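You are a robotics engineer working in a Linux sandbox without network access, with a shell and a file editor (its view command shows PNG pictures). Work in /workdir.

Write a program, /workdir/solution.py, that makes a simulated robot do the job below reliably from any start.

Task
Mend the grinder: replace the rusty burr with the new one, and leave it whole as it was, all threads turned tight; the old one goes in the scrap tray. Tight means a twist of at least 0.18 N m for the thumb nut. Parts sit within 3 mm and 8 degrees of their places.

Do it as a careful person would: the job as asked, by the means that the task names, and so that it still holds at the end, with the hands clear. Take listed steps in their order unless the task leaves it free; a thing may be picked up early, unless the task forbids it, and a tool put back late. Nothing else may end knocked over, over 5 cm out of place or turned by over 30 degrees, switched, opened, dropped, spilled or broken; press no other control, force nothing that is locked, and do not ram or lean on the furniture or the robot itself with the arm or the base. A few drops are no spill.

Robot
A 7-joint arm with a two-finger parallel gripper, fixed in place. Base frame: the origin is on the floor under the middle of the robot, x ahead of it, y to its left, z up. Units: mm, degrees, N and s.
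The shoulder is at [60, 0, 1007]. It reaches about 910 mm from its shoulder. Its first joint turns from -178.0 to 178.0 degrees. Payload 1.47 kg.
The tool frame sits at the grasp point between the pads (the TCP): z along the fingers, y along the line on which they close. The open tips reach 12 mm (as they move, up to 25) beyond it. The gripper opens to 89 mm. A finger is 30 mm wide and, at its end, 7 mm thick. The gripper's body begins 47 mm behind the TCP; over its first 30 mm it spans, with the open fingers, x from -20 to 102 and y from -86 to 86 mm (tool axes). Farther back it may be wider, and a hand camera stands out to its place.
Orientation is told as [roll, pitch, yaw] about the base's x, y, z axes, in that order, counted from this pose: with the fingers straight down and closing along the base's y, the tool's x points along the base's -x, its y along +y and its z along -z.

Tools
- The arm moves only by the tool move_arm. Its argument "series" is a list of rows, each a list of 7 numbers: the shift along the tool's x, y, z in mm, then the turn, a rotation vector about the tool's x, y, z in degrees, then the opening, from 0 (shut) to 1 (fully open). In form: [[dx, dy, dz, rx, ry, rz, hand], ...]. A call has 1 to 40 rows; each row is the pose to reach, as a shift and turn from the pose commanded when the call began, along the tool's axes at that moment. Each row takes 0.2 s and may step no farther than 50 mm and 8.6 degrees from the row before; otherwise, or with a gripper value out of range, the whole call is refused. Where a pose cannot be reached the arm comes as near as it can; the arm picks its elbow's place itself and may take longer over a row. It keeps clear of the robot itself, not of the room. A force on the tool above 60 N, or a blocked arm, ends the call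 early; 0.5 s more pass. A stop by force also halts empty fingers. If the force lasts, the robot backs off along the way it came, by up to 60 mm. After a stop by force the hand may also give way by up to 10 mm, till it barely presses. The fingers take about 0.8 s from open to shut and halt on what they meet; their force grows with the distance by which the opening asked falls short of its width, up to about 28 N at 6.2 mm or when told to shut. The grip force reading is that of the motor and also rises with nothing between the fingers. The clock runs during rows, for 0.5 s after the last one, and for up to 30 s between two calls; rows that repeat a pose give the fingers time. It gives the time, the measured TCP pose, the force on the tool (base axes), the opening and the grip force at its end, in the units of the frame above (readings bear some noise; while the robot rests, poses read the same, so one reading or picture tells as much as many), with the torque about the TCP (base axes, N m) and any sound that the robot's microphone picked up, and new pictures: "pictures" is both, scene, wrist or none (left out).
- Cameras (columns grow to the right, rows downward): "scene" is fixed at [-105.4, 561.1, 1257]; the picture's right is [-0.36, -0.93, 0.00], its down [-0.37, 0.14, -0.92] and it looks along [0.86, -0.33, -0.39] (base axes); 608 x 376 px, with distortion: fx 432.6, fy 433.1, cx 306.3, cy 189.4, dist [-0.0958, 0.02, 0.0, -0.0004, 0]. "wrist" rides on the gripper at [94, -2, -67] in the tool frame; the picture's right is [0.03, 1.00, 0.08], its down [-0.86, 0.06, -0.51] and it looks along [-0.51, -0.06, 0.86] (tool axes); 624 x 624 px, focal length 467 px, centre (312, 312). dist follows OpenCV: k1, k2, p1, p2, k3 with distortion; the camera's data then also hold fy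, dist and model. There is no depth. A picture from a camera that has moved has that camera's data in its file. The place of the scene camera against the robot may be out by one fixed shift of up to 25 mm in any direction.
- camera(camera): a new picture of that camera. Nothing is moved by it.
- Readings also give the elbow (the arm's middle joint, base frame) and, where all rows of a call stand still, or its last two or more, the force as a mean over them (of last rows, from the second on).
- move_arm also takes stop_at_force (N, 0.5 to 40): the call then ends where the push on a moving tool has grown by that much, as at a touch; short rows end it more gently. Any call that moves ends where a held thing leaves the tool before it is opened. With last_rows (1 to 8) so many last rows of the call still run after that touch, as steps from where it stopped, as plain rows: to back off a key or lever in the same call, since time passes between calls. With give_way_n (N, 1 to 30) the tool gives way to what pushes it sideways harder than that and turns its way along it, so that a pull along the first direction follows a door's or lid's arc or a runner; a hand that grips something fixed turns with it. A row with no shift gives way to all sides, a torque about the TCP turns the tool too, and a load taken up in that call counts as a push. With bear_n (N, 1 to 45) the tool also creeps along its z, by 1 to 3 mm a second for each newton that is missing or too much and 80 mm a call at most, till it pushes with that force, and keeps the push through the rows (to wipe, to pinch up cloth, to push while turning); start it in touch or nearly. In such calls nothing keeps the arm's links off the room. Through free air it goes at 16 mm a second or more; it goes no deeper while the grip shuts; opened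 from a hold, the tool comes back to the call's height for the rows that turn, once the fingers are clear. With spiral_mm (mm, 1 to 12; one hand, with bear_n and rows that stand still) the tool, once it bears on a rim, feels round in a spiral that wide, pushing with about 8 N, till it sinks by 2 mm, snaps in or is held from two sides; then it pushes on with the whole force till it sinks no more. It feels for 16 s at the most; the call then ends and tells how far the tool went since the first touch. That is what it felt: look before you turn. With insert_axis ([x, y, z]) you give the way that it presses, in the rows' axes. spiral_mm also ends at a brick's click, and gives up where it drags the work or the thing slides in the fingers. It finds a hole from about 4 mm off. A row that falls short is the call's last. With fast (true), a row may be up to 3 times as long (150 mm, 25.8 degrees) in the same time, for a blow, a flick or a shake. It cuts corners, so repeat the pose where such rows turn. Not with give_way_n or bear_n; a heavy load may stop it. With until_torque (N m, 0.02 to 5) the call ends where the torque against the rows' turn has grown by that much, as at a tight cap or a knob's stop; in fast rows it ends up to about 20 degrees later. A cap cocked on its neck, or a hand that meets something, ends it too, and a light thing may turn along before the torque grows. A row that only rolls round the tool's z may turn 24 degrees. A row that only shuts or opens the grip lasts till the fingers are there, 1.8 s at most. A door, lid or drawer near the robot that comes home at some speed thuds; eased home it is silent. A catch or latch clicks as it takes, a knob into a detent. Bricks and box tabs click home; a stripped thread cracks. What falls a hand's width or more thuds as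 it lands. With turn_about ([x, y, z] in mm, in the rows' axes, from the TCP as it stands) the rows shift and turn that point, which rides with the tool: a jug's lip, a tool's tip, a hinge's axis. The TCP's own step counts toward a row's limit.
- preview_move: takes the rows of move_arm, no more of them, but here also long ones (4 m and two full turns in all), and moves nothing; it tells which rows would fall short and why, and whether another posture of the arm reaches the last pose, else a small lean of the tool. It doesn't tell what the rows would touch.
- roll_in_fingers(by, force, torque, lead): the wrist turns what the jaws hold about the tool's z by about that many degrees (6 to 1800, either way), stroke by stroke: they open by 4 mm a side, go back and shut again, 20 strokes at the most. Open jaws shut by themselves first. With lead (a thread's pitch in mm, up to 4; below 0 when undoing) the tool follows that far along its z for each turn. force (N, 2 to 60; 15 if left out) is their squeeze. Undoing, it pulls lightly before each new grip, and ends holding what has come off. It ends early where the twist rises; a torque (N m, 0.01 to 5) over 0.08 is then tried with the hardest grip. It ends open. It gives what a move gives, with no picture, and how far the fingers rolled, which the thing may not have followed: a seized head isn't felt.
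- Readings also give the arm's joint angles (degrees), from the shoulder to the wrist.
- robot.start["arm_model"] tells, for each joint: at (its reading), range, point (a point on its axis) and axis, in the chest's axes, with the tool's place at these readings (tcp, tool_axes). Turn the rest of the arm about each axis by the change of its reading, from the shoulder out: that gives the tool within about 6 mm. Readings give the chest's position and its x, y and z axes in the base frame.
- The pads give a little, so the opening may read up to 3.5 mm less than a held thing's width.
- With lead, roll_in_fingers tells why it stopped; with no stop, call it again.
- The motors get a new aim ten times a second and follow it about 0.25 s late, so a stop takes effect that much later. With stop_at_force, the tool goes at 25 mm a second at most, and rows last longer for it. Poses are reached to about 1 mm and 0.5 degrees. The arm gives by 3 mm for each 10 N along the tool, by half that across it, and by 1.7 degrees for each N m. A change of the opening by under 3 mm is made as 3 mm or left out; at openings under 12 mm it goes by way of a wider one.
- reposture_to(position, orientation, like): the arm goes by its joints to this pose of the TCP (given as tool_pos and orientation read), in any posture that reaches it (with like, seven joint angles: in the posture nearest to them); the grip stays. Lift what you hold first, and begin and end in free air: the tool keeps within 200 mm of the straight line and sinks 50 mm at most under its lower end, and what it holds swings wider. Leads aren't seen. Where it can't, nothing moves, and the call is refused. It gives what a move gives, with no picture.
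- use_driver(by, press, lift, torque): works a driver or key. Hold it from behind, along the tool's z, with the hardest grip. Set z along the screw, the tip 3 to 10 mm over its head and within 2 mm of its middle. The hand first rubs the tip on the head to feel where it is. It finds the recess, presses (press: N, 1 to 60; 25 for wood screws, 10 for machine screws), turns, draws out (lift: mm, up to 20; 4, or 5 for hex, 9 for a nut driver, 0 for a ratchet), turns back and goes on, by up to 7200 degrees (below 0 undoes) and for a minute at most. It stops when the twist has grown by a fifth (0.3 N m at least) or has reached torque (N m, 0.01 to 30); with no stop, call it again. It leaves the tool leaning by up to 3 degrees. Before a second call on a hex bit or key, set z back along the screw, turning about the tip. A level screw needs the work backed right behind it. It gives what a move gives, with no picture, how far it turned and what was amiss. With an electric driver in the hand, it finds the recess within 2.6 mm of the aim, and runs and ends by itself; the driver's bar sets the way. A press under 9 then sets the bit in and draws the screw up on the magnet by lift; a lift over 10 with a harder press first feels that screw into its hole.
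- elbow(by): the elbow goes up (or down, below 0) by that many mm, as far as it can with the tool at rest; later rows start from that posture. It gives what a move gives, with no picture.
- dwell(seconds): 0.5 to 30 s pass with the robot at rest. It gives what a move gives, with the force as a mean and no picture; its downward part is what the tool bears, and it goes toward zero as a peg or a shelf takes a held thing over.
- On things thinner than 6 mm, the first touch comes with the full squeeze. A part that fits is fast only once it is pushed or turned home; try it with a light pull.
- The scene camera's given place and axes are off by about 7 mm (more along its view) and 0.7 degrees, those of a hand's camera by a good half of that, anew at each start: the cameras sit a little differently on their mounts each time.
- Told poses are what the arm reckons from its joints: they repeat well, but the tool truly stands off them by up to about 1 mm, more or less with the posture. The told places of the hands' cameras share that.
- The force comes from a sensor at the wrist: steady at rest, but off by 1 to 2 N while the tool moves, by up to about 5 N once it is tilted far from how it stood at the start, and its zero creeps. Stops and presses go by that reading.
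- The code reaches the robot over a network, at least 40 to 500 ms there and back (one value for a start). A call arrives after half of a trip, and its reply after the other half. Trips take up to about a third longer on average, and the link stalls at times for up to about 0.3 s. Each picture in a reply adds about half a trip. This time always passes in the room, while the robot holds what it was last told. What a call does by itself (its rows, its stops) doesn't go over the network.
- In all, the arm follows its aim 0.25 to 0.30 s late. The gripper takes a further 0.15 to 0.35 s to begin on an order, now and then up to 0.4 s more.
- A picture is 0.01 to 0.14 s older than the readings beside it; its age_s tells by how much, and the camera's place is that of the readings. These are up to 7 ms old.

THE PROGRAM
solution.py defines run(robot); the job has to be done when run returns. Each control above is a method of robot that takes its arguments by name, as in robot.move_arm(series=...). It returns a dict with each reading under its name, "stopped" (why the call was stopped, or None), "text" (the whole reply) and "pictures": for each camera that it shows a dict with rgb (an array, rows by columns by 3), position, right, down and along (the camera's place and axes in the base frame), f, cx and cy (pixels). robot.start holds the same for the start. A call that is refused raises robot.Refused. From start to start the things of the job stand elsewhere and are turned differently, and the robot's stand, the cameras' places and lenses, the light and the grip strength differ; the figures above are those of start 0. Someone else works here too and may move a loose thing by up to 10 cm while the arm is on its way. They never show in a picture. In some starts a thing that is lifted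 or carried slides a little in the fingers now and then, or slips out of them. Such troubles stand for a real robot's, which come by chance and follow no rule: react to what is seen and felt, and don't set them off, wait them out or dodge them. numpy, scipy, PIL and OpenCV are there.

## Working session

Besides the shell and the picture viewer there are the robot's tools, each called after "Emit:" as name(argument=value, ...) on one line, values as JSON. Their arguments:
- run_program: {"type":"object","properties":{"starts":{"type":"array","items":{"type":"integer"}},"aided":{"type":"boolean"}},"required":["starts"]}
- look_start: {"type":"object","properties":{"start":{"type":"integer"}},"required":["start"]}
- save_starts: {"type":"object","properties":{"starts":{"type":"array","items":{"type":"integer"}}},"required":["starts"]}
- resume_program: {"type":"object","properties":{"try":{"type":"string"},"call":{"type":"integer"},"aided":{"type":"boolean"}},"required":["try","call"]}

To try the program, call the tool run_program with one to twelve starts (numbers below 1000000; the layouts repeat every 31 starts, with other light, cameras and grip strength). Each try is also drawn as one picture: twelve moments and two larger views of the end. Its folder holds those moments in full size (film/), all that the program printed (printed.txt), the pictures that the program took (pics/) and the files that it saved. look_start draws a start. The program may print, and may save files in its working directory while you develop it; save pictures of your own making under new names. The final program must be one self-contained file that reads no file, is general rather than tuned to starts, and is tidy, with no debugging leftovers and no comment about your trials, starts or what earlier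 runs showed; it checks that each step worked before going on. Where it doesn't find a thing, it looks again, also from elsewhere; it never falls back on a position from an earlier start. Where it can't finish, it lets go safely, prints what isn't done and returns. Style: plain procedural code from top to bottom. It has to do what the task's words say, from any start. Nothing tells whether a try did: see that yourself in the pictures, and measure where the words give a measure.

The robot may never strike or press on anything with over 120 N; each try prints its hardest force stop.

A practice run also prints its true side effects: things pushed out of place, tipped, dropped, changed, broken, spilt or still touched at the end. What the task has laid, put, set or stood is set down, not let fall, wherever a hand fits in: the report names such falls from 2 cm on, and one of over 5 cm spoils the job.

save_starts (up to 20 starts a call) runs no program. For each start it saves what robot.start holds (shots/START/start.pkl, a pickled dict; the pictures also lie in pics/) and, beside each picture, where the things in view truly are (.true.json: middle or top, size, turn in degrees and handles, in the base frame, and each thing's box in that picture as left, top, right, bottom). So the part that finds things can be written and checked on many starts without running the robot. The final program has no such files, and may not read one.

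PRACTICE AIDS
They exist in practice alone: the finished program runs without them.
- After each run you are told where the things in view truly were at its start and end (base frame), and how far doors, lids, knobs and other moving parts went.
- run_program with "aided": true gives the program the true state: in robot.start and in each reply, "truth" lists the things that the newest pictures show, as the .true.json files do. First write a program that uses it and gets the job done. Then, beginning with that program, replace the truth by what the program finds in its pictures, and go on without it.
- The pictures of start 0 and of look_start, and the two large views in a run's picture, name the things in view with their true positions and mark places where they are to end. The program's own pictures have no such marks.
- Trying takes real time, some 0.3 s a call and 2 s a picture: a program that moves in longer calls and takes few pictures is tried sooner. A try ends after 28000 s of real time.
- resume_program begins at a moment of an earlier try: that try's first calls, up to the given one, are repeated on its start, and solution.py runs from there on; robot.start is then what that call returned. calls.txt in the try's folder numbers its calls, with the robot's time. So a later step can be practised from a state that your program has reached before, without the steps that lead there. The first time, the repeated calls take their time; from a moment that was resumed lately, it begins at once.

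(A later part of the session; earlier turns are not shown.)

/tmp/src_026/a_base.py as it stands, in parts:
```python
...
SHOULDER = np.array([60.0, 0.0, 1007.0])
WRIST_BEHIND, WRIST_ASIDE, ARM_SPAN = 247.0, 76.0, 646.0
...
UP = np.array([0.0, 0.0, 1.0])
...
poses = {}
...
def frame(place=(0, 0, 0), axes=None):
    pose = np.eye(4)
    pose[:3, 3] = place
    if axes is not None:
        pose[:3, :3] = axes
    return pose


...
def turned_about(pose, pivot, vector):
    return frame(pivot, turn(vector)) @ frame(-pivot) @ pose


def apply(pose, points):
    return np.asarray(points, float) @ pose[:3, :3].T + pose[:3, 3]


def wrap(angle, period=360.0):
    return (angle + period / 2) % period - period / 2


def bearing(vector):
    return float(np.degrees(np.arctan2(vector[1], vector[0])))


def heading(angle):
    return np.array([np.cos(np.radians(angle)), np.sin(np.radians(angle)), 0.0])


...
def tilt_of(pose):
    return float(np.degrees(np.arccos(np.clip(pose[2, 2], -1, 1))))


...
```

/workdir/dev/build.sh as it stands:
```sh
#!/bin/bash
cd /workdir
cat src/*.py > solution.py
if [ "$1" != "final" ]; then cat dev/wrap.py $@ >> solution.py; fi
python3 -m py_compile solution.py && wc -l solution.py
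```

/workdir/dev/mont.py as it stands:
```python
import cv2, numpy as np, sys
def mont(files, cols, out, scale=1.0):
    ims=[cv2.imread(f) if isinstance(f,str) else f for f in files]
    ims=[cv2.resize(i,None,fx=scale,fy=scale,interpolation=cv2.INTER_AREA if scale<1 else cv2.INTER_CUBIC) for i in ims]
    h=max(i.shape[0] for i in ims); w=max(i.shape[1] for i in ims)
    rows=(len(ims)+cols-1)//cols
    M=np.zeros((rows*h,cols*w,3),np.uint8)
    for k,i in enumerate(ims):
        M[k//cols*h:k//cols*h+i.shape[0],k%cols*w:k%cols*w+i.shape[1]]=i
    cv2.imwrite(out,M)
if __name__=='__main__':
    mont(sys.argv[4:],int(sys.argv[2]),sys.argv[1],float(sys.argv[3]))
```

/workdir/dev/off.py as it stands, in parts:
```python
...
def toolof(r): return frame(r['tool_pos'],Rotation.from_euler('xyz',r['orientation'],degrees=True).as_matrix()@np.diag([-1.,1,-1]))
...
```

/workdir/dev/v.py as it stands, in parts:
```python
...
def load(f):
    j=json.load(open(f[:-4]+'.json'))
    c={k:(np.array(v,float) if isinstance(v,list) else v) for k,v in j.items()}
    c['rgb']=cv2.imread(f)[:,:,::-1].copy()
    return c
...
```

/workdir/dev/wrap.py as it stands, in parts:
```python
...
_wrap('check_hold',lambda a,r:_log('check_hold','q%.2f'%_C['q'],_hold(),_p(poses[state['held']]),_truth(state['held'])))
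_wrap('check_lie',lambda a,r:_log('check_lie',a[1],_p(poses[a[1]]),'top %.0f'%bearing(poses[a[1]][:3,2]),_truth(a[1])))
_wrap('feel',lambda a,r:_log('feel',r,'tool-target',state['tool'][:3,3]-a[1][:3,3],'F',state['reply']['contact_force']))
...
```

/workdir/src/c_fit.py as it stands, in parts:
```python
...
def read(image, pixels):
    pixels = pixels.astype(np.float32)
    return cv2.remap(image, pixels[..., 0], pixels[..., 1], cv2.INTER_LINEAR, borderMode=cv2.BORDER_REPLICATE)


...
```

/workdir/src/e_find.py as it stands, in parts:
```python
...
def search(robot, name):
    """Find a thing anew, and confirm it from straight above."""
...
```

Emit:
resume_program(try="025_start3", call=277, aided=true)

```text
start 3: the program ran to its end; ended at 981 s after 312 calls; force stops 0; side effects: none; picture: runs/033_start3/film.png
truly, at the start (base frame, mm): coffee grinder middle [673.0, 305.0, 812.0], turned -15.0 degrees; new burr middle [537.0, 425.0, 743.0], turned 33.0 degrees; hopper middle [674.0, 308.0, 838.0], turned -15.0 degrees; crank middle [716.0, 297.0, 886.0], turned -15.0 degrees; thumb nut middle [674.0, 308.0, 892.0], turned 28.0 degrees; mill scrap top [768.0, 113.0, 734.0], turned -59.0 degrees
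truly, at the end (base frame, mm): coffee grinder middle [674.0, 305.0, 812.0], turned -15.0 degrees; new burr middle [675.0, 309.0, 819.0], turned 16.0 degrees; hopper middle [675.0, 308.0, 838.0], turned -15.0 degrees; crank middle [714.0, 294.0, 889.0], turned -20.0 degrees; thumb nut middle [675.0, 308.0, 890.0], turned -96.0 degrees; rusty burr middle [768.0, 113.0, 747.0], turned 87.0 degrees; mill scrap top [768.0, 113.0, 734.0], turned -59.0 degrees; scrap tray middle [768.0, 113.0, 743.0], turned -59.0 degrees
Taking the crank off first: the hand has no room at the thumb nut.
The thumb nut is tightened to 0.3 N m.
[]
```

Emit:
resume_program(try="025_start29", call=273, aided=true)

```text
start 29: the program ran to its end; ended at 898 s after 209 calls; force stops 0; side effects: none; picture: runs/034_start29/film.png
truly, at the start (base frame, mm): coffee grinder middle [624.0, 363.0, 835.0], turned -20.0 degrees; new burr middle [443.0, 458.0, 761.0], turned 5.0 degrees; hopper middle [626.0, 367.0, 863.0], turned -20.0 degrees; crank middle [668.0, 351.0, 919.0], turned -20.0 degrees; thumb nut middle [626.0, 367.0, 920.0], turned -20.0 degrees; rusty burr middle [626.0, 367.0, 843.0], turned -20.0 degrees; mill scrap top [740.0, 109.0, 751.0], turned -62.0 degrees
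truly, at the end (base frame, mm): coffee grinder middle [624.0, 362.0, 835.0], turned -20.0 degrees; new burr middle [625.0, 366.0, 843.0], turned -13.0 degrees; hopper middle [626.0, 366.0, 863.0], turned -20.0 degrees; crank middle [668.0, 349.0, 918.0], turned -22.0 degrees; thumb nut middle [625.0, 366.0, 920.0], turned 99.0 degrees; rusty burr middle [739.0, 109.0, 765.0], turned -48.0 degrees; mill scrap top [740.0, 109.0, 751.0], turned -62.0 degrees; scrap tray middle [740.0, 109.0, 760.0], turned -62.0 degrees
The thumb nut is tightened to 0.3 N m.
[]
```

Emit:
resume_program(try="025_start30", call=251, aided=true)

```text
start 30: the program ran to its end; ended at 859 s after 220 calls; force stops 0; side effects: none; picture: runs/035_start30/film.png
truly, at the start (base frame, mm): coffee grinder middle [550.0, 458.0, 820.0], turned -36.0 degrees; new burr middle [459.0, 363.0, 749.0], turned 6.0 degrees; hopper middle [552.0, 461.0, 847.0], turned -36.0 degrees; crank middle [588.0, 435.0, 900.0], turned -36.0 degrees; thumb nut middle [552.0, 461.0, 903.0], turned 139.0 degrees; mill scrap top [568.0, 288.0, 740.0], turned 33.0 degrees
truly, at the end (base frame, mm): coffee grinder middle [550.0, 458.0, 820.0], turned -36.0 degrees; new burr middle [552.0, 461.0, 828.0], turned 7.0 degrees; hopper middle [553.0, 461.0, 847.0], turned -36.0 degrees; crank middle [587.0, 434.0, 901.0], turned -38.0 degrees; thumb nut middle [552.0, 461.0, 902.0], turned 173.0 degrees; rusty burr middle [568.0, 287.0, 753.0], turned -49.0 degrees; mill scrap top [568.0, 288.0, 740.0], turned 33.0 degrees; scrap tray middle [568.0, 288.0, 748.0], turned 33.0 degrees; leaflet middle [819.0, 487.0, 860.0], turned -47.0 degrees
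The thumb nut is tightened to 0.3 N m.
[]
```

```bash
cd /workdir && for r in 033_start3 034_start29 035_start30; do echo $r; grep -E "check_lie|> transfer|grasp thumb|SETBACK|DROP" runs/$r/log.txt | cut -c1-150; done
```

```text
033_start3
285   502  check_lie thumb nut (631.3 180.8 730.2 y-131.4 t0.0) top 0 TRUE [632.0, 181.0] z731.0 y-38.0 t0
293   513  grasp thumb nut w 24.4 q0.95 hold [-0.1 -0.1 27.5] [ 0.1 -0.1 -0. ] TRUE [632.0, 180.0] z731.0 y-39.0 t0
297   521  DROPPED thumb nut
303   528  > transfer thumb nut shaft
308   534    check_lie thumb nut (683.9 337.4 850.9 y-121.6 t40.3) top -118 TRUE [681.0, 331.0] z841.0 y-9.0 t25
310   537  > transfer crank bench
332   571  > transfer thumb nut open bench
337   578    check_lie thumb nut (682.9 336.1 849.7 y-116.7 t30.5) top -115 TRUE [681.0, 331.0] z841.0 y-8.0 t25
342   589    grasp thumb nut w 24.4 q0.72 hold [-9.3  1.5 31.7] [-5.  -4.9  0.2] TRUE [680.0, 331.0] z841.0 y-7.0 t25
361   626    check_lie thumb nut (336.9 605.1 730.2 y2.4 t0.0) top 0 TRUE [337.0, 606.0] z731.0 y-15.0 t0
367   636    grasp thumb nut w 24.4 q0.91 hold [-0.1 -0.  28.3] [-0.3 -0.  -0. ] TRUE [337.0, 606.0] z731.0 y-14.0 t0
377   651  > transfer crank shaft
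401   692  > transfer thumb nut shaft
408   706    check_lie thumb nut (338.1 606.9 730.2 y-4.7 t0.0) top 0 TRUE [338.0, 608.0] z731.0 y-15.0 t0
415   717    grasp thumb nut w 24.4 q0.91 hold [ 0.4 -0.  28.2] [0.3 0.2 0. ] TRUE [338.0, 608.0] z731.0 y-15.0 t0
034_start29
280   542  check_lie thumb nut (455.9 352.3 747.2 y-147.5 t0.0) top 0 TRUE [456.0, 352.0] z748.0 y-165.0 t0
286   553  grasp thumb nut w 26.4 q0.88 hold [-0.6 -0.  28.9] [0.3 0.2 0. ] TRUE [456.0, 352.0] z747.0 y-165.0 t0
291   563  DROPPED thumb nut
301   581  > transfer thumb nut shaft
308   594    check_lie thumb nut (602.1 74.6 762.1 y-82.1 t95.0) top 66 TRUE [608.0, 87.0] z742.0 y154.0 t90
315   608    grasp thumb nut w 24.8 q0.63 hold [-14.1   0.1  23.7] [ -0.5 -75.2   0.4] TRUE [608.0, 87.0] z742.0 y155.0 t90
336   654    check_lie thumb nut (454.9 361.1 747.2 y8.7 t0.0) top 0 TRUE [455.0, 361.0] z748.0 y-160.0 t0
342   665    grasp thumb nut w 26.4 q0.93 hold [-0.3  0.1 28.5] [ 0.3 -0.3 -0. ] TRUE [455.0, 361.0] z748.0 y-160.0 t0
035_start30
271   519  > transfer thumb nut shaft
278   533    check_lie thumb nut (218.2 513.8 763.0 y175.6 t179.1) top -20 TRUE [219.0, 514.0] z736.0 y140.0 t180
285   544    grasp thumb nut w 23.5 q1.00 hold [-6.9 -0.2 10.2] [176.1  -0.3 -31.3] TRUE [219.0, 514.0] z736.0 y140.0 t180
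306   589    check_lie thumb nut (350.2 365.0 751.7 y-104.9 t93.8) top 51 TRUE [358.0, 376.0] z731.0 y141.0 t90
311   599    grasp thumb nut w 26.4 q0.75 hold [-13.2  -3.1  23.5] [ 39.4 -64.6 -26.7] TRUE [359.0, 375.0] z731.0 y142.0 t90
332   643    check_lie thumb nut (356.9 375.6 737.8 y-4.4 t0.0) top 0 TRUE [357.0, 376.0] z736.0 y165.0 t0
338   654    grasp thumb nut w 25.7 q0.97 hold [ 0.  -0.1 31.3] [ 0.6 -0.3 -0. ] TRUE [358.0, 375.0] z736.0 y165.0 t0
```

```bash
cd /workdir && python3 - <<'EOF'
s=open('/workdir/dev/wrap.py').read()
s=s.replace("'top %.0f'%bearing(poses[a[1]][:3,2]),","'top %.0f'%bearing(poses[a[1]][:3,2]),'up %.2f tipped %.2f'%tuple(max([f[5] for f in _D['fits'] if f[0]==_C['n'] and (tilt_of(f[4])>20)==t] or [0]) for t in (0,1)),")
open('/workdir/dev/wrap.py','w').write(s)
EOF
dev/build.sh; rm -rf /tmp/src_036; cp -r src /tmp/src_036; df -h /workdir | tail -1
```

```text
1474 solution.py
/dev/vda        252G  4.6G   77G   6% /
```

Emit:
run_program(starts=[31,32,33,34,35,36,37,38,39,40,41,42], aided=true)

```text
start 31: the program ran to its end; ended at 805 s after 469 calls; force stops 0; side effects: none; picture: runs/036_start31/film.png
truly, at the start (base frame, mm): coffee grinder middle [596.0, 432.0, 829.0], turned -73.0 degrees; new burr middle [522.0, 546.0, 756.0], turned -162.0 degrees; hopper middle [600.0, 433.0, 857.0], turned -73.0 degrees; crank middle [613.0, 390.0, 911.0], turned -73.0 degrees; thumb nut middle [600.0, 433.0, 913.0], turned -73.0 degrees; rusty burr middle [600.0, 433.0, 837.0], turned -73.0 degrees; mill scrap top [772.0, 114.0, 746.0], turned -56.0 degrees
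truly, at the end (base frame, mm): coffee grinder middle [596.0, 431.0, 829.0], turned -72.0 degrees; new burr middle [600.0, 433.0, 837.0], turned -173.0 degrees; hopper middle [600.0, 433.0, 857.0], turned -73.0 degrees; crank middle [610.0, 389.0, 911.0], turned -76.0 degrees; thumb nut middle [600.0, 433.0, 913.0], turned -121.0 degrees; rusty burr middle [771.0, 114.0, 759.0], turned -102.0 degrees; mill scrap top [772.0, 114.0, 746.0], turned -56.0 degrees
The thumb nut is tightened to 0.3 N m.
The grinder is mended.

start 32: the program ran to its end; ended at 949 s after 531 calls; force stops 0; side effects: none; picture: runs/036_start32/film.png
truly, at the start (base frame, mm): coffee grinder middle [535.0, 237.0, 834.0], turned -91.0 degrees; new burr middle [450.0, 423.0, 759.0], turned -9.0 degrees; hopper middle [539.0, 237.0, 863.0], turned -91.0 degrees; crank middle [538.0, 191.0, 919.0], turned -91.0 degrees; thumb nut middle [539.0, 237.0, 920.0], turned -91.0 degrees; mill scrap top [741.0, 44.0, 749.0], turned -45.0 degrees
truly, at the end (base frame, mm): coffee grinder middle [544.0, 243.0, 834.0], turned -91.0 degrees; new burr middle [547.0, 242.0, 842.0], turned 30.0 degrees; hopper middle [548.0, 243.0, 863.0], turned -92.0 degrees; crank middle [546.0, 196.0, 919.0], turned -93.0 degrees; thumb nut middle [548.0, 243.0, 920.0], turned 96.0 degrees
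Trying again: the fingers don't get down beside the new burr.
Trying again: the fingers don't get down beside the new burr.
Trying again: the fingers don't get down beside the new burr.
Trying again: the fingers met something above the new burr.
The thumb nut is tightened to 0.3 N m.
The grinder is mended.

start 33: the program ran to its end; ended at 811 s after 484 calls; force stops 0; side effects: none; picture: runs/036_start33/film.png
truly, at the start (base frame, mm): coffee grinder middle [539.0, 457.0, 812.0], turned -96.0 degrees; new burr middle [310.0, 608.0, 743.0], turned -106.0 degrees; hopper middle [542.0, 456.0, 838.0], turned -96.0 degrees; crank middle [538.0, 414.0, 888.0], turned -96.0 degrees; thumb nut middle [542.0, 456.0, 890.0], turned 64.0 degrees; mill scrap top [694.0, 240.0, 735.0], turned -30.0 degrees
truly, at the end (base frame, mm): coffee grinder middle [540.0, 459.0, 812.0], turned -96.0 degrees; new burr middle [544.0, 459.0, 819.0], turned -127.0 degrees; hopper middle [544.0, 459.0, 838.0], turned -97.0 degrees; crank middle [536.0, 418.0, 889.0], turned -101.0 degrees; thumb nut middle [544.0, 459.0, 890.0], turned 75.0 degrees; rusty burr middle [694.0, 240.0, 747.0], turned 5.0 degrees; mill scrap top [695.0, 241.0, 735.0], turned -30.0 degrees; scrap tray middle [695.0, 241.0, 743.0], turned -30.0 degrees; leaflet middle [630.0, 727.0, 860.0], turned -49.0 degrees
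The thumb nut is tightened to 0.25 N m.
The grinder is mended.

start 34: the program ran to its end; ended at 954 s after 521 calls; force stops 0; side effects: none; picture: runs/036_start34/film.png
truly, at the start (base frame, mm): coffee grinder middle [673.0, 305.0, 812.0], turned -15.0 degrees; new burr middle [537.0, 425.0, 743.0], turned 33.0 degrees; hopper middle [674.0, 308.0, 838.0], turned -15.0 degrees; crank middle [716.0, 297.0, 886.0], turned -15.0 degrees; thumb nut middle [674.0, 308.0, 892.0], turned 28.0 degrees; mill scrap top [768.0, 113.0, 734.0], turned -59.0 degrees
truly, at the end (base frame, mm): coffee grinder middle [674.0, 306.0, 812.0], turned -15.0 degrees; new burr middle [674.0, 309.0, 819.0], turned 31.0 degrees; hopper middle [674.0, 309.0, 838.0], turned -15.0 degrees; crank middle [714.0, 294.0, 889.0], turned -21.0 degrees; thumb nut middle [675.0, 309.0, 890.0], turned 18.0 degrees; rusty burr middle [769.0, 111.0, 747.0], turned -32.0 degrees; mill scrap top [768.0, 113.0, 734.0], turned -59.0 degrees; scrap tray middle [768.0, 113.0, 743.0], turned -59.0 degrees
The thumb nut is tightened to 0.3 N m.
The grinder is mended.

start 35: the program ran to its end; ended at 692 s after 404 calls; force stops 0; side effects: none; picture: runs/036_start35/film.png
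truly, at the start (base frame, mm): coffee grinder middle [472.0, 374.0, 822.0], turned -52.0 degrees; new burr middle [491.0, 573.0, 751.0], turned -122.0 degrees; hopper middle [475.0, 377.0, 849.0], turned -52.0 degrees; crank middle [503.0, 342.0, 900.0], turned -52.0 degrees; thumb nut middle [475.0, 377.0, 904.0], turned 29.0 degrees; rusty burr middle [475.0, 377.0, 829.0], turned -52.0 degrees; mill scrap top [722.0, 105.0, 742.0], turned -47.0 degrees
truly, at the end (base frame, mm): coffee grinder middle [476.0, 376.0, 822.0], turned -53.0 degrees; new burr middle [479.0, 379.0, 829.0], turned -134.0 degrees; hopper middle [479.0, 379.0, 849.0], turned -53.0 degrees; crank middle [503.0, 342.0, 902.0], turned -56.0 degrees; thumb nut middle [479.0, 379.0, 903.0], turned 156.0 degrees; rusty burr middle [723.0, 105.0, 755.0], turned 34.0 degrees; mill scrap top [722.0, 105.0, 742.0], turned -47.0 degrees
The thumb nut is tightened to 0.3 N m.
The grinder is mended.

start 36: the program ran to its end; ended at 772 s after 467 calls; force stops 0; side effects: none; picture: runs/036_start36/film.png
truly, at the start (base frame, mm): coffee grinder middle [444.0, 572.0, 826.0], turned -133.0 degrees; new burr middle [338.0, 463.0, 758.0], turned -33.0 degrees; hopper middle [447.0, 569.0, 851.0], turned -133.0 degrees; crank middle [417.0, 538.0, 899.0], turned -133.0 degrees; thumb nut middle [447.0, 569.0, 905.0], turned 73.0 degrees; rusty burr middle [447.0, 569.0, 833.0], turned -133.0 degrees; mill scrap top [608.0, 127.0, 749.0], turned -42.0 degrees
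truly, at the end (base frame, mm): coffee grinder middle [444.0, 572.0, 826.0], turned -133.0 degrees; new burr middle [446.0, 570.0, 833.0], turned -37.0 degrees; hopper middle [447.0, 570.0, 851.0], turned -133.0 degrees; crank middle [416.0, 541.0, 902.0], turned -137.0 degrees; thumb nut middle [447.0, 570.0, 903.0], turned -63.0 degrees; rusty burr middle [609.0, 125.0, 762.0], turned -176.0 degrees; mill scrap top [608.0, 127.0, 749.0], turned -42.0 degrees
Trying again: the crank catches on its way up.
The thumb nut is tightened to 0.3 N m.
The grinder is mended.

start 37: the program ran to its end; ended at 786 s after 467 calls; force stops 0; side effects: none; picture: runs/036_start37/film.png
truly, at the start (base frame, mm): coffee grinder middle [594.0, 362.0, 837.0], turned -44.0 degrees; new burr middle [326.0, 384.0, 761.0], turned -120.0 degrees; hopper middle [597.0, 365.0, 866.0], turned -44.0 degrees; crank middle [631.0, 332.0, 920.0], turned -44.0 degrees; thumb nut middle [597.0, 365.0, 925.0], turned 11.0 degrees; mill scrap top [683.0, 135.0, 752.0], turned -38.0 degrees
truly, at the end (base frame, mm): coffee grinder middle [594.0, 363.0, 837.0], turned -44.0 degrees; new burr middle [597.0, 366.0, 845.0], turned -136.0 degrees; hopper middle [597.0, 366.0, 866.0], turned -44.0 degrees; crank middle [630.0, 333.0, 922.0], turned -44.0 degrees; thumb nut middle [597.0, 366.0, 924.0], turned 136.0 degrees; rusty burr middle [684.0, 134.0, 765.0], turned -65.0 degrees; mill scrap top [684.0, 135.0, 752.0], turned -38.0 degrees; leaflet middle [765.0, 506.0, 874.0], turned -39.0 degrees; scrap tray middle [684.0, 135.0, 760.0], turned -38.0 degrees
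The thumb nut is tightened to 0.3 N m.
The grinder is mended.

start 38: the program ran to its end; ended at 777 s after 439 calls; force stops 0; side effects: none; picture: runs/036_start38/film.png
truly, at the start (base frame, mm): coffee grinder middle [497.0, 335.0, 827.0], turned -41.0 degrees; new burr middle [302.0, 379.0, 751.0], turned -56.0 degrees; hopper middle [500.0, 338.0, 856.0], turned -41.0 degrees; crank middle [535.0, 308.0, 912.0], turned -41.0 degrees; thumb nut middle [500.0, 338.0, 913.0], turned -41.0 degrees; rusty burr middle [500.0, 338.0, 835.0], turned -41.0 degrees
truly, at the end (base frame, mm): coffee grinder middle [497.0, 335.0, 827.0], turned -41.0 degrees; new burr middle [500.0, 338.0, 835.0], turned -61.0 degrees; hopper middle [500.0, 339.0, 856.0], turned -43.0 degrees; crank middle [534.0, 307.0, 912.0], turned -42.0 degrees; thumb nut middle [500.0, 338.0, 913.0], turned 40.0 degrees; rusty burr middle [747.0, -47.0, 755.0], turned 32.0 degrees
Trying again: the hopper catches on its way up.
The thumb nut is tightened to 0.3 N m.
The grinder is mended.

start 39: the program ran to its end; ended at 1009 s after 519 calls; force stops 0; side effects: none; picture: runs/036_start39/film.png
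truly, at the start (base frame, mm): coffee grinder middle [551.0, 351.0, 824.0], turned -130.0 degrees; new burr middle [351.0, 378.0, 753.0], turned 176.0 degrees; hopper middle [554.0, 348.0, 851.0], turned -130.0 degrees; crank middle [526.0, 314.0, 902.0], turned -130.0 degrees; thumb nut middle [554.0, 348.0, 907.0], turned 22.0 degrees; rusty burr middle [554.0, 348.0, 832.0], turned -130.0 degrees; mill scrap top [648.0, 147.0, 745.0], turned -29.0 degrees
truly, at the end (base frame, mm): coffee grinder middle [550.0, 348.0, 824.0], turned -130.0 degrees; new burr middle [553.0, 345.0, 832.0], turned 159.0 degrees; hopper middle [554.0, 345.0, 851.0], turned -130.0 degrees; crank middle [525.0, 312.0, 904.0], turned -130.0 degrees; thumb nut middle [553.0, 345.0, 905.0], turned 105.0 degrees; rusty burr middle [650.0, 147.0, 757.0], turned -150.0 degrees; mill scrap top [648.0, 147.0, 745.0], turned -29.0 degrees; leaflet middle [735.0, 566.0, 865.0], turned -29.0 degrees; scrap tray middle [648.0, 147.0, 753.0], turned -29.0 degrees
Trying again: the fingers missed the thumb nut.
Trying again: the thumb nut slipped out of the fingers.
The thumb nut is tightened to 0.3 N m.
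The grinder is mended.

start 40: the program ran to its end; ended at 806 s after 473 calls; force stops 0; side effects: none; picture: runs/036_start40/film.png
truly, at the start (base frame, mm): coffee grinder middle [600.0, 387.0, 815.0], turned -58.0 degrees; new burr middle [360.0, 676.0, 745.0], turned 66.0 degrees; hopper middle [603.0, 389.0, 842.0], turned -58.0 degrees; crank middle [626.0, 352.0, 893.0], turned -58.0 degrees; thumb nut middle [603.0, 389.0, 896.0], turned 77.0 degrees; rusty burr middle [603.0, 389.0, 823.0], turned -58.0 degrees; mill scrap top [714.0, 138.0, 736.0], turned -58.0 degrees
truly, at the end (base frame, mm): coffee grinder middle [600.0, 387.0, 815.0], turned -58.0 degrees; new burr middle [603.0, 389.0, 823.0], turned 65.0 degrees; hopper middle [604.0, 389.0, 842.0], turned -58.0 degrees; crank middle [626.0, 353.0, 894.0], turned -58.0 degrees; thumb nut middle [603.0, 389.0, 895.0], turned 45.0 degrees; rusty burr middle [714.0, 137.0, 749.0], turned -83.0 degrees; mill scrap top [714.0, 138.0, 736.0], turned -58.0 degrees; leaflet middle [806.0, 494.0, 868.0], turned -40.0 degrees; scrap tray middle [714.0, 138.0, 744.0], turned -58.0 degrees
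The thumb nut is tightened to 0.3 N m.
The grinder is mended.

start 41: the program ran to its end; ended at 857 s after 473 calls; force stops 0; side effects: none; picture: runs/036_start41/film.png
truly, at the start (base frame, mm): coffee grinder middle [582.0, 356.0, 833.0], turned -114.0 degrees; new burr middle [380.0, 427.0, 760.0], turned 72.0 degrees; hopper middle [586.0, 354.0, 861.0], turned -114.0 degrees; crank middle [568.0, 313.0, 916.0], turned -114.0 degrees; thumb nut middle [586.0, 354.0, 918.0], turned -114.0 degrees; mill scrap top [668.0, 107.0, 750.0], turned -45.0 degrees; scrap tray middle [668.0, 107.0, 759.0], turned -45.0 degrees
truly, at the end (base frame, mm): coffee grinder middle [583.0, 358.0, 833.0], turned -114.0 degrees; new burr middle [586.0, 357.0, 841.0], turned 69.0 degrees; hopper middle [586.0, 356.0, 861.0], turned -114.0 degrees; crank middle [567.0, 315.0, 916.0], turned -115.0 degrees; thumb nut middle [586.0, 356.0, 918.0], turned -125.0 degrees; rusty burr middle [666.0, 108.0, 764.0], turned -14.0 degrees; mill scrap top [668.0, 107.0, 750.0], turned -45.0 degrees; leaflet middle [837.0, 470.0, 887.0], turned -53.0 degrees; scrap tray middle [668.0, 107.0, 759.0], turned -45.0 degrees
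Trying again: the fingers missed the hopper.
The thumb nut is tightened to 0.3 N m.
The grinder is mended.

start 42: the program ran to its end; ended at 933 s after 468 calls; force stops 0; side effects: none; picture: runs/036_start42/film.png
truly, at the start (base frame, mm): coffee grinder middle [427.0, 342.0, 818.0], turned -49.0 degrees; new burr middle [309.0, 497.0, 748.0], turned -46.0 degrees; hopper middle [430.0, 344.0, 845.0], turned -49.0 degrees; crank middle [458.0, 312.0, 897.0], turned -49.0 degrees; thumb nut middle [430.0, 344.0, 898.0], turned -49.0 degrees; rusty burr middle [430.0, 344.0, 825.0], turned -49.0 degrees; mill scrap top [661.0, 98.0, 739.0], turned -36.0 degrees
truly, at the end (base frame, mm): coffee grinder middle [428.0, 342.0, 818.0], turned -49.0 degrees; new burr middle [431.0, 345.0, 825.0], turned -67.0 degrees; hopper middle [431.0, 345.0, 845.0], turned -50.0 degrees; crank middle [459.0, 312.0, 897.0], turned -50.0 degrees; thumb nut middle [431.0, 344.0, 898.0], turned 21.0 degrees; rusty burr middle [664.0, 96.0, 752.0], turned -84.0 degrees; mill scrap top [661.0, 98.0, 739.0], turned -36.0 degrees
The thumb nut is tightened to 0.3 N m.
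The grinder is mended.
```

```bash
cd /workdir && cat > dev/t12.py <<'EOF'
# grinder shifts by the program's own tracking
import sys,glob,re,numpy as np
for d in sorted(glob.glob('/workdir/runs/%s*'%sys.argv[1])):
    last=None; out=[]; step=''
    for l in open(d+'/log.txt'):
        if '> transfer' in l or '> tighten' in l: step=' '.join(l.split()[4:]) or 'tighten'
        m=re.search(r'^ *(\d+).*track grinder True q\S+ \(([-\d.]+) ([-\d.]+)',l)
        if m:
            p=np.array(m.groups()[1:],float)
            if last is not None and np.linalg.norm(p-last)>1.3: out.append('%s %s %.1f'%(m[1],step,np.linalg.norm(p-last)))
            last=p
    print(d[-11:],'; '.join(out))
EOF
python3 dev/t12.py 036; grep -h check_lie runs/036_*/log.txt | awk '{printf "%s %s/%s; ", $4,$14,$16}'; echo; sed -n '/transfer new burr/,/transfer hopper shaft/p' runs/036_start32/log.txt | grep -v "search\|free_the" | cut -c1-150 | head -50
```

```text
036_start31 
036_start32 302 new burr shaft 8.7
036_start33 
036_start34 222 new burr shaft 1.7
036_start35 207 new burr shaft 1.6; 387 tighten 1.4
036_start36 
036_start37 
036_start38 
036_start39 
036_start40 
036_start41 282 hopper shaft 1.4
036_start42 226 new burr shaft 1.8; 250 new burr shaft 1.4
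new 0.85/0.60; thumb 0.99/0.89; new 0.86/0.67; new 0.85/0.62; new 0.84/0.63; new 0.84/0.64; new 0.84/0.61; thumb 1.00/0.89; new 0.79/0.64; thumb 0.96/0.78; new 0.85/0.56; thumb 1.00/0.91; new 0.84/0.60; thumb 1.00/0.89; new 0.81/0.62; thumb 1.00/0.90; new 0.85/0.53; thumb 0.99/0.85; new 0.84/0.70; thumb 1.00/0.89; new 0.85/0.65; thumb 0.46/0.45; thumb 1.00/0.96; thumb 0.78/0.96; thumb 0.76/0.97; thumb 1.00/0.93; new 0.83/0.60; thumb 1.00/0.89; new 0.77/0.64; thumb 0.99/0.81; new 0.79/0.59; thumb 0.98/0.83; 
201   360  > transfer new burr shaft
206   371    track new burr True q0.77 (449.7 423.5 744.8 y-1.2 t0.0) TRUE [450.0, 423.0] z745.0 y-9.0 t0
211   380    check_lie new burr (449.7 423.5 744.8 y-1.2 t0.0) top 0 up 0.86 tipped 0.67 TRUE [450.0, 423.0] z745.0 y-9.0 t0
216   390    feel False tool-target [ 8.   3.7 14.8] F [0.1, -0.1, -0.6]
217   392    feel True tool-target [ 8.2  4.7 22.1] F [0.5, 0.2, 0.1]
221   399      spot new burr True (450.7 423.7 744.8 y28.5 t0.0) TRUE [450.0, 423.0] z745.0 y-9.0 t0
223   402      spot new burr True (450.2 423.8 744.8 y-27.3 t0.0) TRUE [450.0, 423.0] z745.0 y-9.0 t0
225   405    track new burr True q0.71 (449.5 423.5 744.8 y-23.0 t0.0) TRUE [450.0, 423.0] z745.0 y-9.0 t0
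230   414    check_lie new burr (449.5 423.5 744.8 y-23.0 t0.0) top 0 up 0.85 tipped 0.62 TRUE [450.0, 423.0] z745.0 y-9.0 t0
235   424    feel False tool-target [ 8.5  3.2 12.9] F [0.2, -0.1, -0.3]
236   427    feel True tool-target [ 9.8  4.2 20.3] F [0.6, 0.3, -0.3]
240   434      spot new burr True (450.5 423.3 744.8 y44.3 t0.0) TRUE [450.0, 423.0] z745.0 y-9.0 t0
242   437      spot new burr True (450.0 423.6 744.8 y-29.1 t0.0) TRUE [450.0, 423.0] z745.0 y-9.0 t0
244   439    track new burr True q0.73 (449.7 423.5 744.8 y-23.7 t0.0) TRUE [450.0, 423.0] z745.0 y-9.0 t0
249   448    check_lie new burr (449.7 423.5 744.8 y-23.7 t0.0) top 0 up 0.84 tipped 0.63 TRUE [450.0, 423.0] z745.0 y-9.0 t0
254   459    feel False tool-target [ 4.9  2.8 11.4] F [0.0, 0.1, -0.7]
255   462    feel True tool-target [ 5.1 -0.4 28.7] F [0.4, 0.0, -0.3]
259   469      spot new burr True (450.7 423.7 744.8 y37.3 t0.0) TRUE [450.0, 423.0] z745.0 y-9.0 t0
261   472      spot new burr True (450.2 423.4 744.8 y-23.5 t0.0) TRUE [450.0, 423.0] z745.0 y-9.0 t0
263   474    track new burr True q0.70 (449.8 423.8 744.8 y-30.2 t0.0) TRUE [450.0, 423.0] z745.0 y-9.0 t0
268   484    check_lie new burr (449.8 423.8 744.8 y-30.2 t0.0) top 0 up 0.84 tipped 0.64 TRUE [450.0, 423.0] z745.0 y-9.0 t0
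273   494    feel True tool-target [ 0.6 -0.4 10.9] F [0.5, -0.1, 0.2]
277   501      spot new burr True (450.8 423.7 744.8 y48.6 t0.0) TRUE [450.0, 423.0] z745.0 y-9.0 t0
279   504      spot new burr True (450.2 423.7 744.8 y-23.2 t0.0) TRUE [450.0, 423.0] z745.0 y-9.0 t0
281   506    track new burr True q0.68 (449.6 423.8 744.8 y-30.7 t0.0) TRUE [450.0, 423.0] z745.0 y-9.0 t0
286   515    check_lie new burr (449.6 423.8 744.8 y-30.7 t0.0) top 0 up 0.84 tipped 0.61 TRUE [450.0, 423.0] z745.0 y-9.0 t0
289   525    feel False tool-target [0.3 0.2 0.3] F [0.7, 0.1, -0.2]
290   527    feel True tool-target [0.4 0.3 1.9] F [0.6, -0.1, 0.3]
292   530    grasp new burr w 38.0 q0.83 hold [-12.9  -0.4  26.6] [ -0.1 -44.9   0. ] TRUE [450.0, 422.0] z745.0 y-9.0 t0
293   532    feel False tool-target [ 0.3 -0.5 -1.4] F [0.6, 0.2, -1.3]
293   532    > thread_on
296   538      track grinder False q0.00 (539.9 237.9 744.8 y-1.0 t0.0) TRUE [543.0, 242.0] z745.0 y-91.0 t0
298   543        spot grinder True (548.7 243.5 744.8 y-0.9 t0.0) TRUE [543.0, 242.0] z745.0 y-91.0 t0
300   546        spot grinder True (548.3 243.2 744.8 y-0.8 t0.0) TRUE [543.0, 242.0] z745.0 y-91.0 t0
302   551      track grinder True q0.88 (546.6 243.5 744.8 y-0.8 t0.0) TRUE [543.0, 242.0] z745.0 y-91.0 t0
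302   551      check_hold q0.90 hold [-12.9  -0.4  26.6] [ -0.1 -44.9   0. ] (548.5 244.2 935.8 y9.6 t0.2) TRUE [549.0, 243.0] z936.0 y30.0 t0
307   568      feel True tool-target [-0.7  0.2  5.1] F [0.2, -0.4, 0.5]
311   575    track grinder True q0.90 (547.6 242.9 744.8 y-0.8 t0.0) TRUE [543.0, 242.0] z745.0 y-91.0 t0
311   575    track new burr True q0.67 (547.4 242.6 829.0 y13.0 t0.0) TRUE [546.0, 242.0] z828.0 y30.0 t0
311   575  > transfer hopper shaft
```

```bash
cd /workdir && awk '($1>=211 && $1<=219)||($1>=250&&$1<=256)||($1>=269&&$1<=274)||($1>=287&&$1<=296)' runs/036_start32/moves.txt | dev/c 230; tail -1 runs/036_start32/log.txt
```

```text
211   380 1 pic [450.0,422.5,813.4] [0.1,-0.2,-132.6] F [0.1,0.0,-0.2] T [-0.02,0.02,0.01] w 88.5 J [46,30,1,102,-1,48,1] 
212   384 17  [456.8,418.2,810.9] [0.3,45.0,-42.1] F [0.2,0.1,0.4] T [-0.05,0.01,0.03] w 48.3 J [3,48,37,93,20,60,-117] 
213   385 1  [457.0,416.4,810.7] [-0.1,44.8,-42.9] F [0.7,0.2,-0.5] T [-0.01,0.11,0.06] w 48.3 J [3,47,37,93,20,60,-116] 
214   386 1  [457.0,416.4,810.8] [-0.1,44.8,-42.9] F [0.5,0.4,-0.5] T [-0.03,0.09,0.06] w 48.3 J [3,47,37,93,20,60,-116] 
215   387 2  [457.0,416.4,810.8] [-0.1,44.8,-42.9] F [0.5,0.2,-0.5] T [0.0,0.1,0.04] w 48.3 J [3,47,37,93,20,60,-116] 
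216   390 12 {'sf': 4} [464.8,420.8,791.4] [2.7,44.4,-40.6] F [0.1,-0.1,-0.6] T [0.02,0.07,-0.01] w 48.3 J [4,50,36,92,19,57,-118] 
217   392 27 {'sf': 3} [465.0,421.8,791.7] [2.7,44.5,-40.4] F [0.5,0.2,0.1] T [-0.07,0.05,0.04] w 48.3 J [4,51,36,91,19,58,-118] stopped in row 6: the arm was blocked (forearm on something outside); the commanded pose is now the m
218   393 2  [465.2,421.5,791.4] [2.8,44.5,-40.3] F [0.5,0.4,-0.3] T [-0.05,0.09,0.05] w 57.8 J [4,50,36,92,19,58,-118] 
219   394 2  [464.9,421.2,810.4] [2.7,44.5,-40.4] F [0.3,0.1,0.1] T [-0.05,0.02,0.02] w 57.8 J [3,48,37,92,19,59,-118] 
250   453 17  [457.1,417.4,811.5] [0.2,45.0,-42.3] F [0.5,-0.5,0.0] T [0.02,0.04,-0.02] w 48.3 J [4,48,36,93,20,60,-117] 
251   454 1  [457.3,416.0,810.1] [0.1,45.0,-42.5] F [0.5,0.1,-0.1] T [-0.03,0.06,0.03] w 48.3 J [3,48,36,93,20,60,-117] 
252   455 1  [456.0,417.4,811.2] [0.1,45.0,-42.5] F [0.4,0.0,-0.2] T [-0.01,0.07,0.03] w 48.3 J [3,47,36,93,20,60,-117] 
253   456 2  [456.2,417.3,811.2] [0.1,45.0,-42.5] F [0.3,0.0,-0.2] T [-0.01,0.05,0.02] w 48.3 J [3,47,36,93,20,60,-117] 
254   459 12 {'sf': 4} [461.7,419.8,788.0] [1.6,44.4,-41.7] F [0.0,0.1,-0.7] T [0.02,0.06,0.0] w 48.3 J [4,50,36,92,19,57,-118] 
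255   462 22 {'sf': 3} [461.9,416.6,798.3] [1.9,44.4,-41.7] F [0.4,0.0,-0.3] T [-0.01,0.06,0.04] w 48.3 J [3,49,36,93,20,58,-118] stopped in row 8: the arm was blocked (forearm on something outside); the commanded pose is now the 
256   463 2  [462.0,416.7,798.6] [1.9,44.4,-41.7] F [0.3,0.1,-0.4] T [-0.01,0.05,0.03] w 57.8 J [3,49,36,93,20,58,-118] 
269   488 17  [457.3,416.8,811.5] [-0.1,45.0,-42.5] F [0.3,-0.1,-0.6] T [0.01,0.09,0.01] w 48.3 J [3,48,37,93,20,60,-116] 
270   489 1  [457.2,418.2,810.4] [-0.1,45.0,-42.5] F [0.3,0.2,-0.3] T [-0.03,0.06,0.02] w 48.3 J [4,48,37,92,20,60,-116] 
271   490 1  [456.1,417.3,811.7] [-0.1,45.0,-43.0] F [-0.1,-0.2,-0.2] T [0.01,0.03,-0.02] w 48.3 J [3,47,37,93,20,60,-116] 
272   491 2  [456.1,417.3,811.4] [-0.1,45.0,-43.1] F [0.0,0.0,-0.2] T [0.0,0.02,-0.01] w 48.3 J [3,47,37,93,20,60,-116] 
273   494 12 {'sf': 4} [457.4,417.0,787.5] [-0.1,45.0,-42.5] F [0.5,-0.1,0.2] T [-0.04,0.03,0.02] w 48.3 J [4,50,36,92,19,58,-118] stopped in row 10: the arm was blocked; the commanded pose is now the measured one
274   495 2  [457.3,417.0,787.5] [-0.1,45.0,-42.5] F [0.5,-0.1,0.2] T [-0.03,0.04,0.02] w 57.8 J [4,50,36,92,19,58,-118] 
287   521 22  [446.9,433.0,811.4] [-0.1,45.0,107.4] F [0.6,-0.4,0.0] T [0.02,0.06,-0.04] w 48.3 J [76,64,-31,57,-7,93,128] 
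288   522 2  [446.6,433.2,811.2] [0.0,45.0,107.5] F [0.6,-0.2,-0.2] T [0.01,0.07,-0.05] w 48.3 J [76,64,-30,57,-7,93,128] 
289   525 12 {'sf': 4} [447.1,433.1,776.9] [0.0,45.0,107.6] F [0.7,0.1,-0.2] T [-0.03,0.08,-0.07] w 48.3 J [76,67,-30,57,-7,90,130] 
290   527 9 {'sf': 3} [447.2,433.2,771.5] [0.0,45.0,107.3] F [0.6,-0.1,0.3] T [-0.03,0.08,-0.05] w 48.3 J [76,67,-30,56,-7,90,130] stopped in row 9: the force on the tool changed by as much as was asked; the commanded pose now lie
291   529 2  [446.7,432.8,772.8] [-0.1,44.9,107.3] F [0.0,0.4,2.3] T [-0.12,0.06,-0.02] w 38.0 J [76,67,-30,57,-7,90,130] 
292   530 1 pic [446.7,432.9,772.8] [-0.1,44.9,107.3] F [0.3,0.3,2.0] T [-0.06,0.0,-0.01] w 38.0 J [76,67,-30,57,-7,90,130] 
293   532 5 {'sf': 8} [447.0,432.4,783.4] [-0.1,44.9,107.4] F [0.6,0.2,-1.3] T [-0.01,0.09,-0.07] w 38.0 J [76,66,-30,57,-7,90,130] 
294   534 8  [446.7,432.7,963.7] [0.0,44.9,107.4] F [0.6,-0.6,-2.1] T [0.0,0.06,-0.04] w 38.0 J [74,58,-33,42,-10,111,120] 
295   537 9  [534.6,245.8,964.0] [-0.1,45.0,116.0] F [0.5,0.1,-1.4] T [-0.02,0.08,-0.06] w 38.0 J [77,26,-40,98,-28,75,114] 
296   538 1 pic [534.5,246.3,964.1] [-0.1,45.0,116.0] F [0.5,0.1,-1.4] T [0.0,0.08,-0.06] w 38.0 J [77,26,-40,98,-28,75,114] 
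531   949  END {'grinder': '(548.3 243.2 744.8 y-0.9 t0.0)', 'thumb nut': '(548.4 243.1 908.1 y-5.0 t0.0)', 'crank': '(548.3 243.2 897.5 y-92.6 t0.3)', 'hopper': '(548.6 243.5 828.0 y88.7 t0.0)', 'rusty burr': '(741.9 45.5 747.8 y99.8 t0.0)', 'tray': '(741.0 43.9 744.8 y135.7 t0.0)', 'new burr': '(548.1 242.9 829.0 y12.8 t0.0)'}
```

```bash
cd /workdir && cat > dev/fk.py <<'EOF'
exec(open('/workdir/dev/off.py').read())
import re
AM=pickle.load(open(sorted(glob.glob('/workdir/shots/*/start.pkl'))[0],'rb'))['arm_model']
J=AM['joints']
def fk(q):
    T=frame((0,0,1007)); P=[]; A=[]
    for j,a in zip(J,q):
        P.append(apply(T,j['point'])); A.append(T[:3,:3]@j['axis'])
        T=T@turned_about(np.eye(4),np.array(j['point'],float),np.array(j['axis'],float)*(a-j['at']))
    # wrist: nearest point of axis 5 to axis 6
    W=P[4]+A[4]*((P[5]-P[4])@A[4])
    return P,A,W,apply(T,AM['tcp'])
def rows(d):
    for m in open(d+'/moves.txt'):
        x=re.search(r'^ *(\d+).*\} (\[[^\]]*\]) (\[[^\]]*\]).* J (\[[^\]]*\])(.*)',m)
        if x: yield int(x[1]),toolof({'tool_pos':eval(x[2]),'orientation':eval(x[3])}),eval(x[4]),x[5]
EOF
cat > /tmp/d.py <<'EOF'
exec(open('/workdir/dev/fk.py').read())
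P,A,W,t=fk([4,50,36,92,19,58,-118]); print(np.array(P),np.array(A),W,t,sep='\n')
E=[]
for d in sorted(glob.glob('/workdir/runs/036_*')):
    for n,tool,q,why in rows(d):
        if 'blocked' in why: print(d[-11:],n,why[:90])
        if tilt_of(tool)<150 and tool[2,3]<850:
            P,A,W,t=fk(q); z=tool[:3,2]; F=tool[:3,3]-WRIST_BEHIND*z; h=heading(bearing(F-SHOULDER)); r=[]
            for f in (0.6*h-0.8*UP,0.8*h-0.6*UP,F-SHOULDER):
                n_=f-(f@z)*z; r.append(np.linalg.norm(F-76*n_/np.linalg.norm(n_)-W))
            E.append(r+[W[2]-F[2],abs(A[4][2]),abs(A[4]@h),P[3][2]])
print(np.percentile(E,[0,10,50,90,100],axis=0))
EOF
python3 /tmp/d.py; grep -l "blocked" runs/0[23]*/moves.txt
```

```text
runs/036_start32/moves.txtTraceback (most recent call last):
  File "/tmp/d.py", line 1, in <module>
    exec(open('/workdir/dev/fk.py').read())
    ~~~~^^^^^^^^^^^^^^^^^^^^^^^^^^^^^^^^^^^
  File "<string>", line 4, in <module>
KeyError: 'joints'
```

```bash
cd /workdir && python3 -c "
import pickle,glob
print(pickle.load(open(sorted(glob.glob('/workdir/shots/*/start.pkl'))[0],'rb'))['arm_model'])" | cut -c1-900
```

```text
{'at': [56.53, -21.8, 0.17, 107.94, -0.01, 93.9, -123.31], 'range': [[-175.0, 175.0], [-116.0, 118.0], [-175.0, 175.0], [-3.0, 181.0], [-175.0, 175.0], [-95.0, 178.0], [-175.0, 175.0]], 'point': [[60.0, 0.0, 0.0], [60.0, 0.0, 0.0], [0.0, -90.8, 272.0], [26.7, -50.0, 291.5], [211.5, 231.2, 391.9], [211.5, 231.2, 391.9], [253.3, 294.6, 294.9]], 'axis': [[0.0, 0.0, 1.0], [-0.8341, 0.5516, 0.0], [-0.2049, -0.3098, 0.9285], [-0.8356, 0.5493, -0.0011], [0.548, 0.8338, 0.0673], [-0.8356, 0.5493, -0.0013], [0.0007, -0.0012, -1.0]], 'slides': [False, False, False, False, False, False, False], 'tcp': [253.4, 294.4, 145.1], 'tool_axes': [[-1.0, 0.0001, -0.0007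], [0.0001, 1.0, -0.0012], [0.0007, -0.0012, -1.0]]}
```

```bash
cd /workdir && sed -i "s|^J=AM\['joints'\]|J=[dict(at=a,point=p,axis=np.array(x)) for a,p,x in zip(AM['at'],AM['point'],AM['axis'])]|" dev/fk.py && python3 /tmp/d.py
```

```text
[[  60.      0.   1007.  ]
 [  60.      0.   1007.  ]
 [ 283.86   15.59 1195.35]
 [ 308.91   48.34 1162.83]
 [ 523.85  266.57  991.12]
 [ 523.85  266.57  991.12]
 [ 539.2   346.12  898.32]]
[[ 0.    0.    1.  ]
 [-0.07  1.    0.  ]
 [ 0.76  0.05  0.64]
 [-0.43  0.78  0.45]
 [ 0.45  0.62 -0.64]
 [-0.16  0.76  0.63]
 [-0.51  0.48 -0.71]]
[523.85 266.57 991.12]
[463.33 418.63 791.44]
036_start32 217  stopped in row 6: the arm was blocked (forearm on something outside); the commanded pose 
036_start32 236  stopped in row 9: the arm was blocked (forearm on something outside); the commanded pose 
036_start32 255  stopped in row 8: the arm was blocked (forearm on something outside); the commanded pose 
036_start32 273  stopped in row 10: the arm was blocked; the commanded pose is now the measured one
[[   1.07    1.15    1.19  -68.86    0.37    0.09 1050.85]
 [   5.63    4.28    4.5   -42.69    0.55    0.39 1115.68]
 [  29.77   17.55   24.7     1.49    0.8     0.56 1227.7 ]
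 [  72.55   58.24   63.23   33.19    0.92    0.73 1278.6 ]
 [ 152.77  152.74  144.67   45.5     1.      0.9  1298.03]]
```

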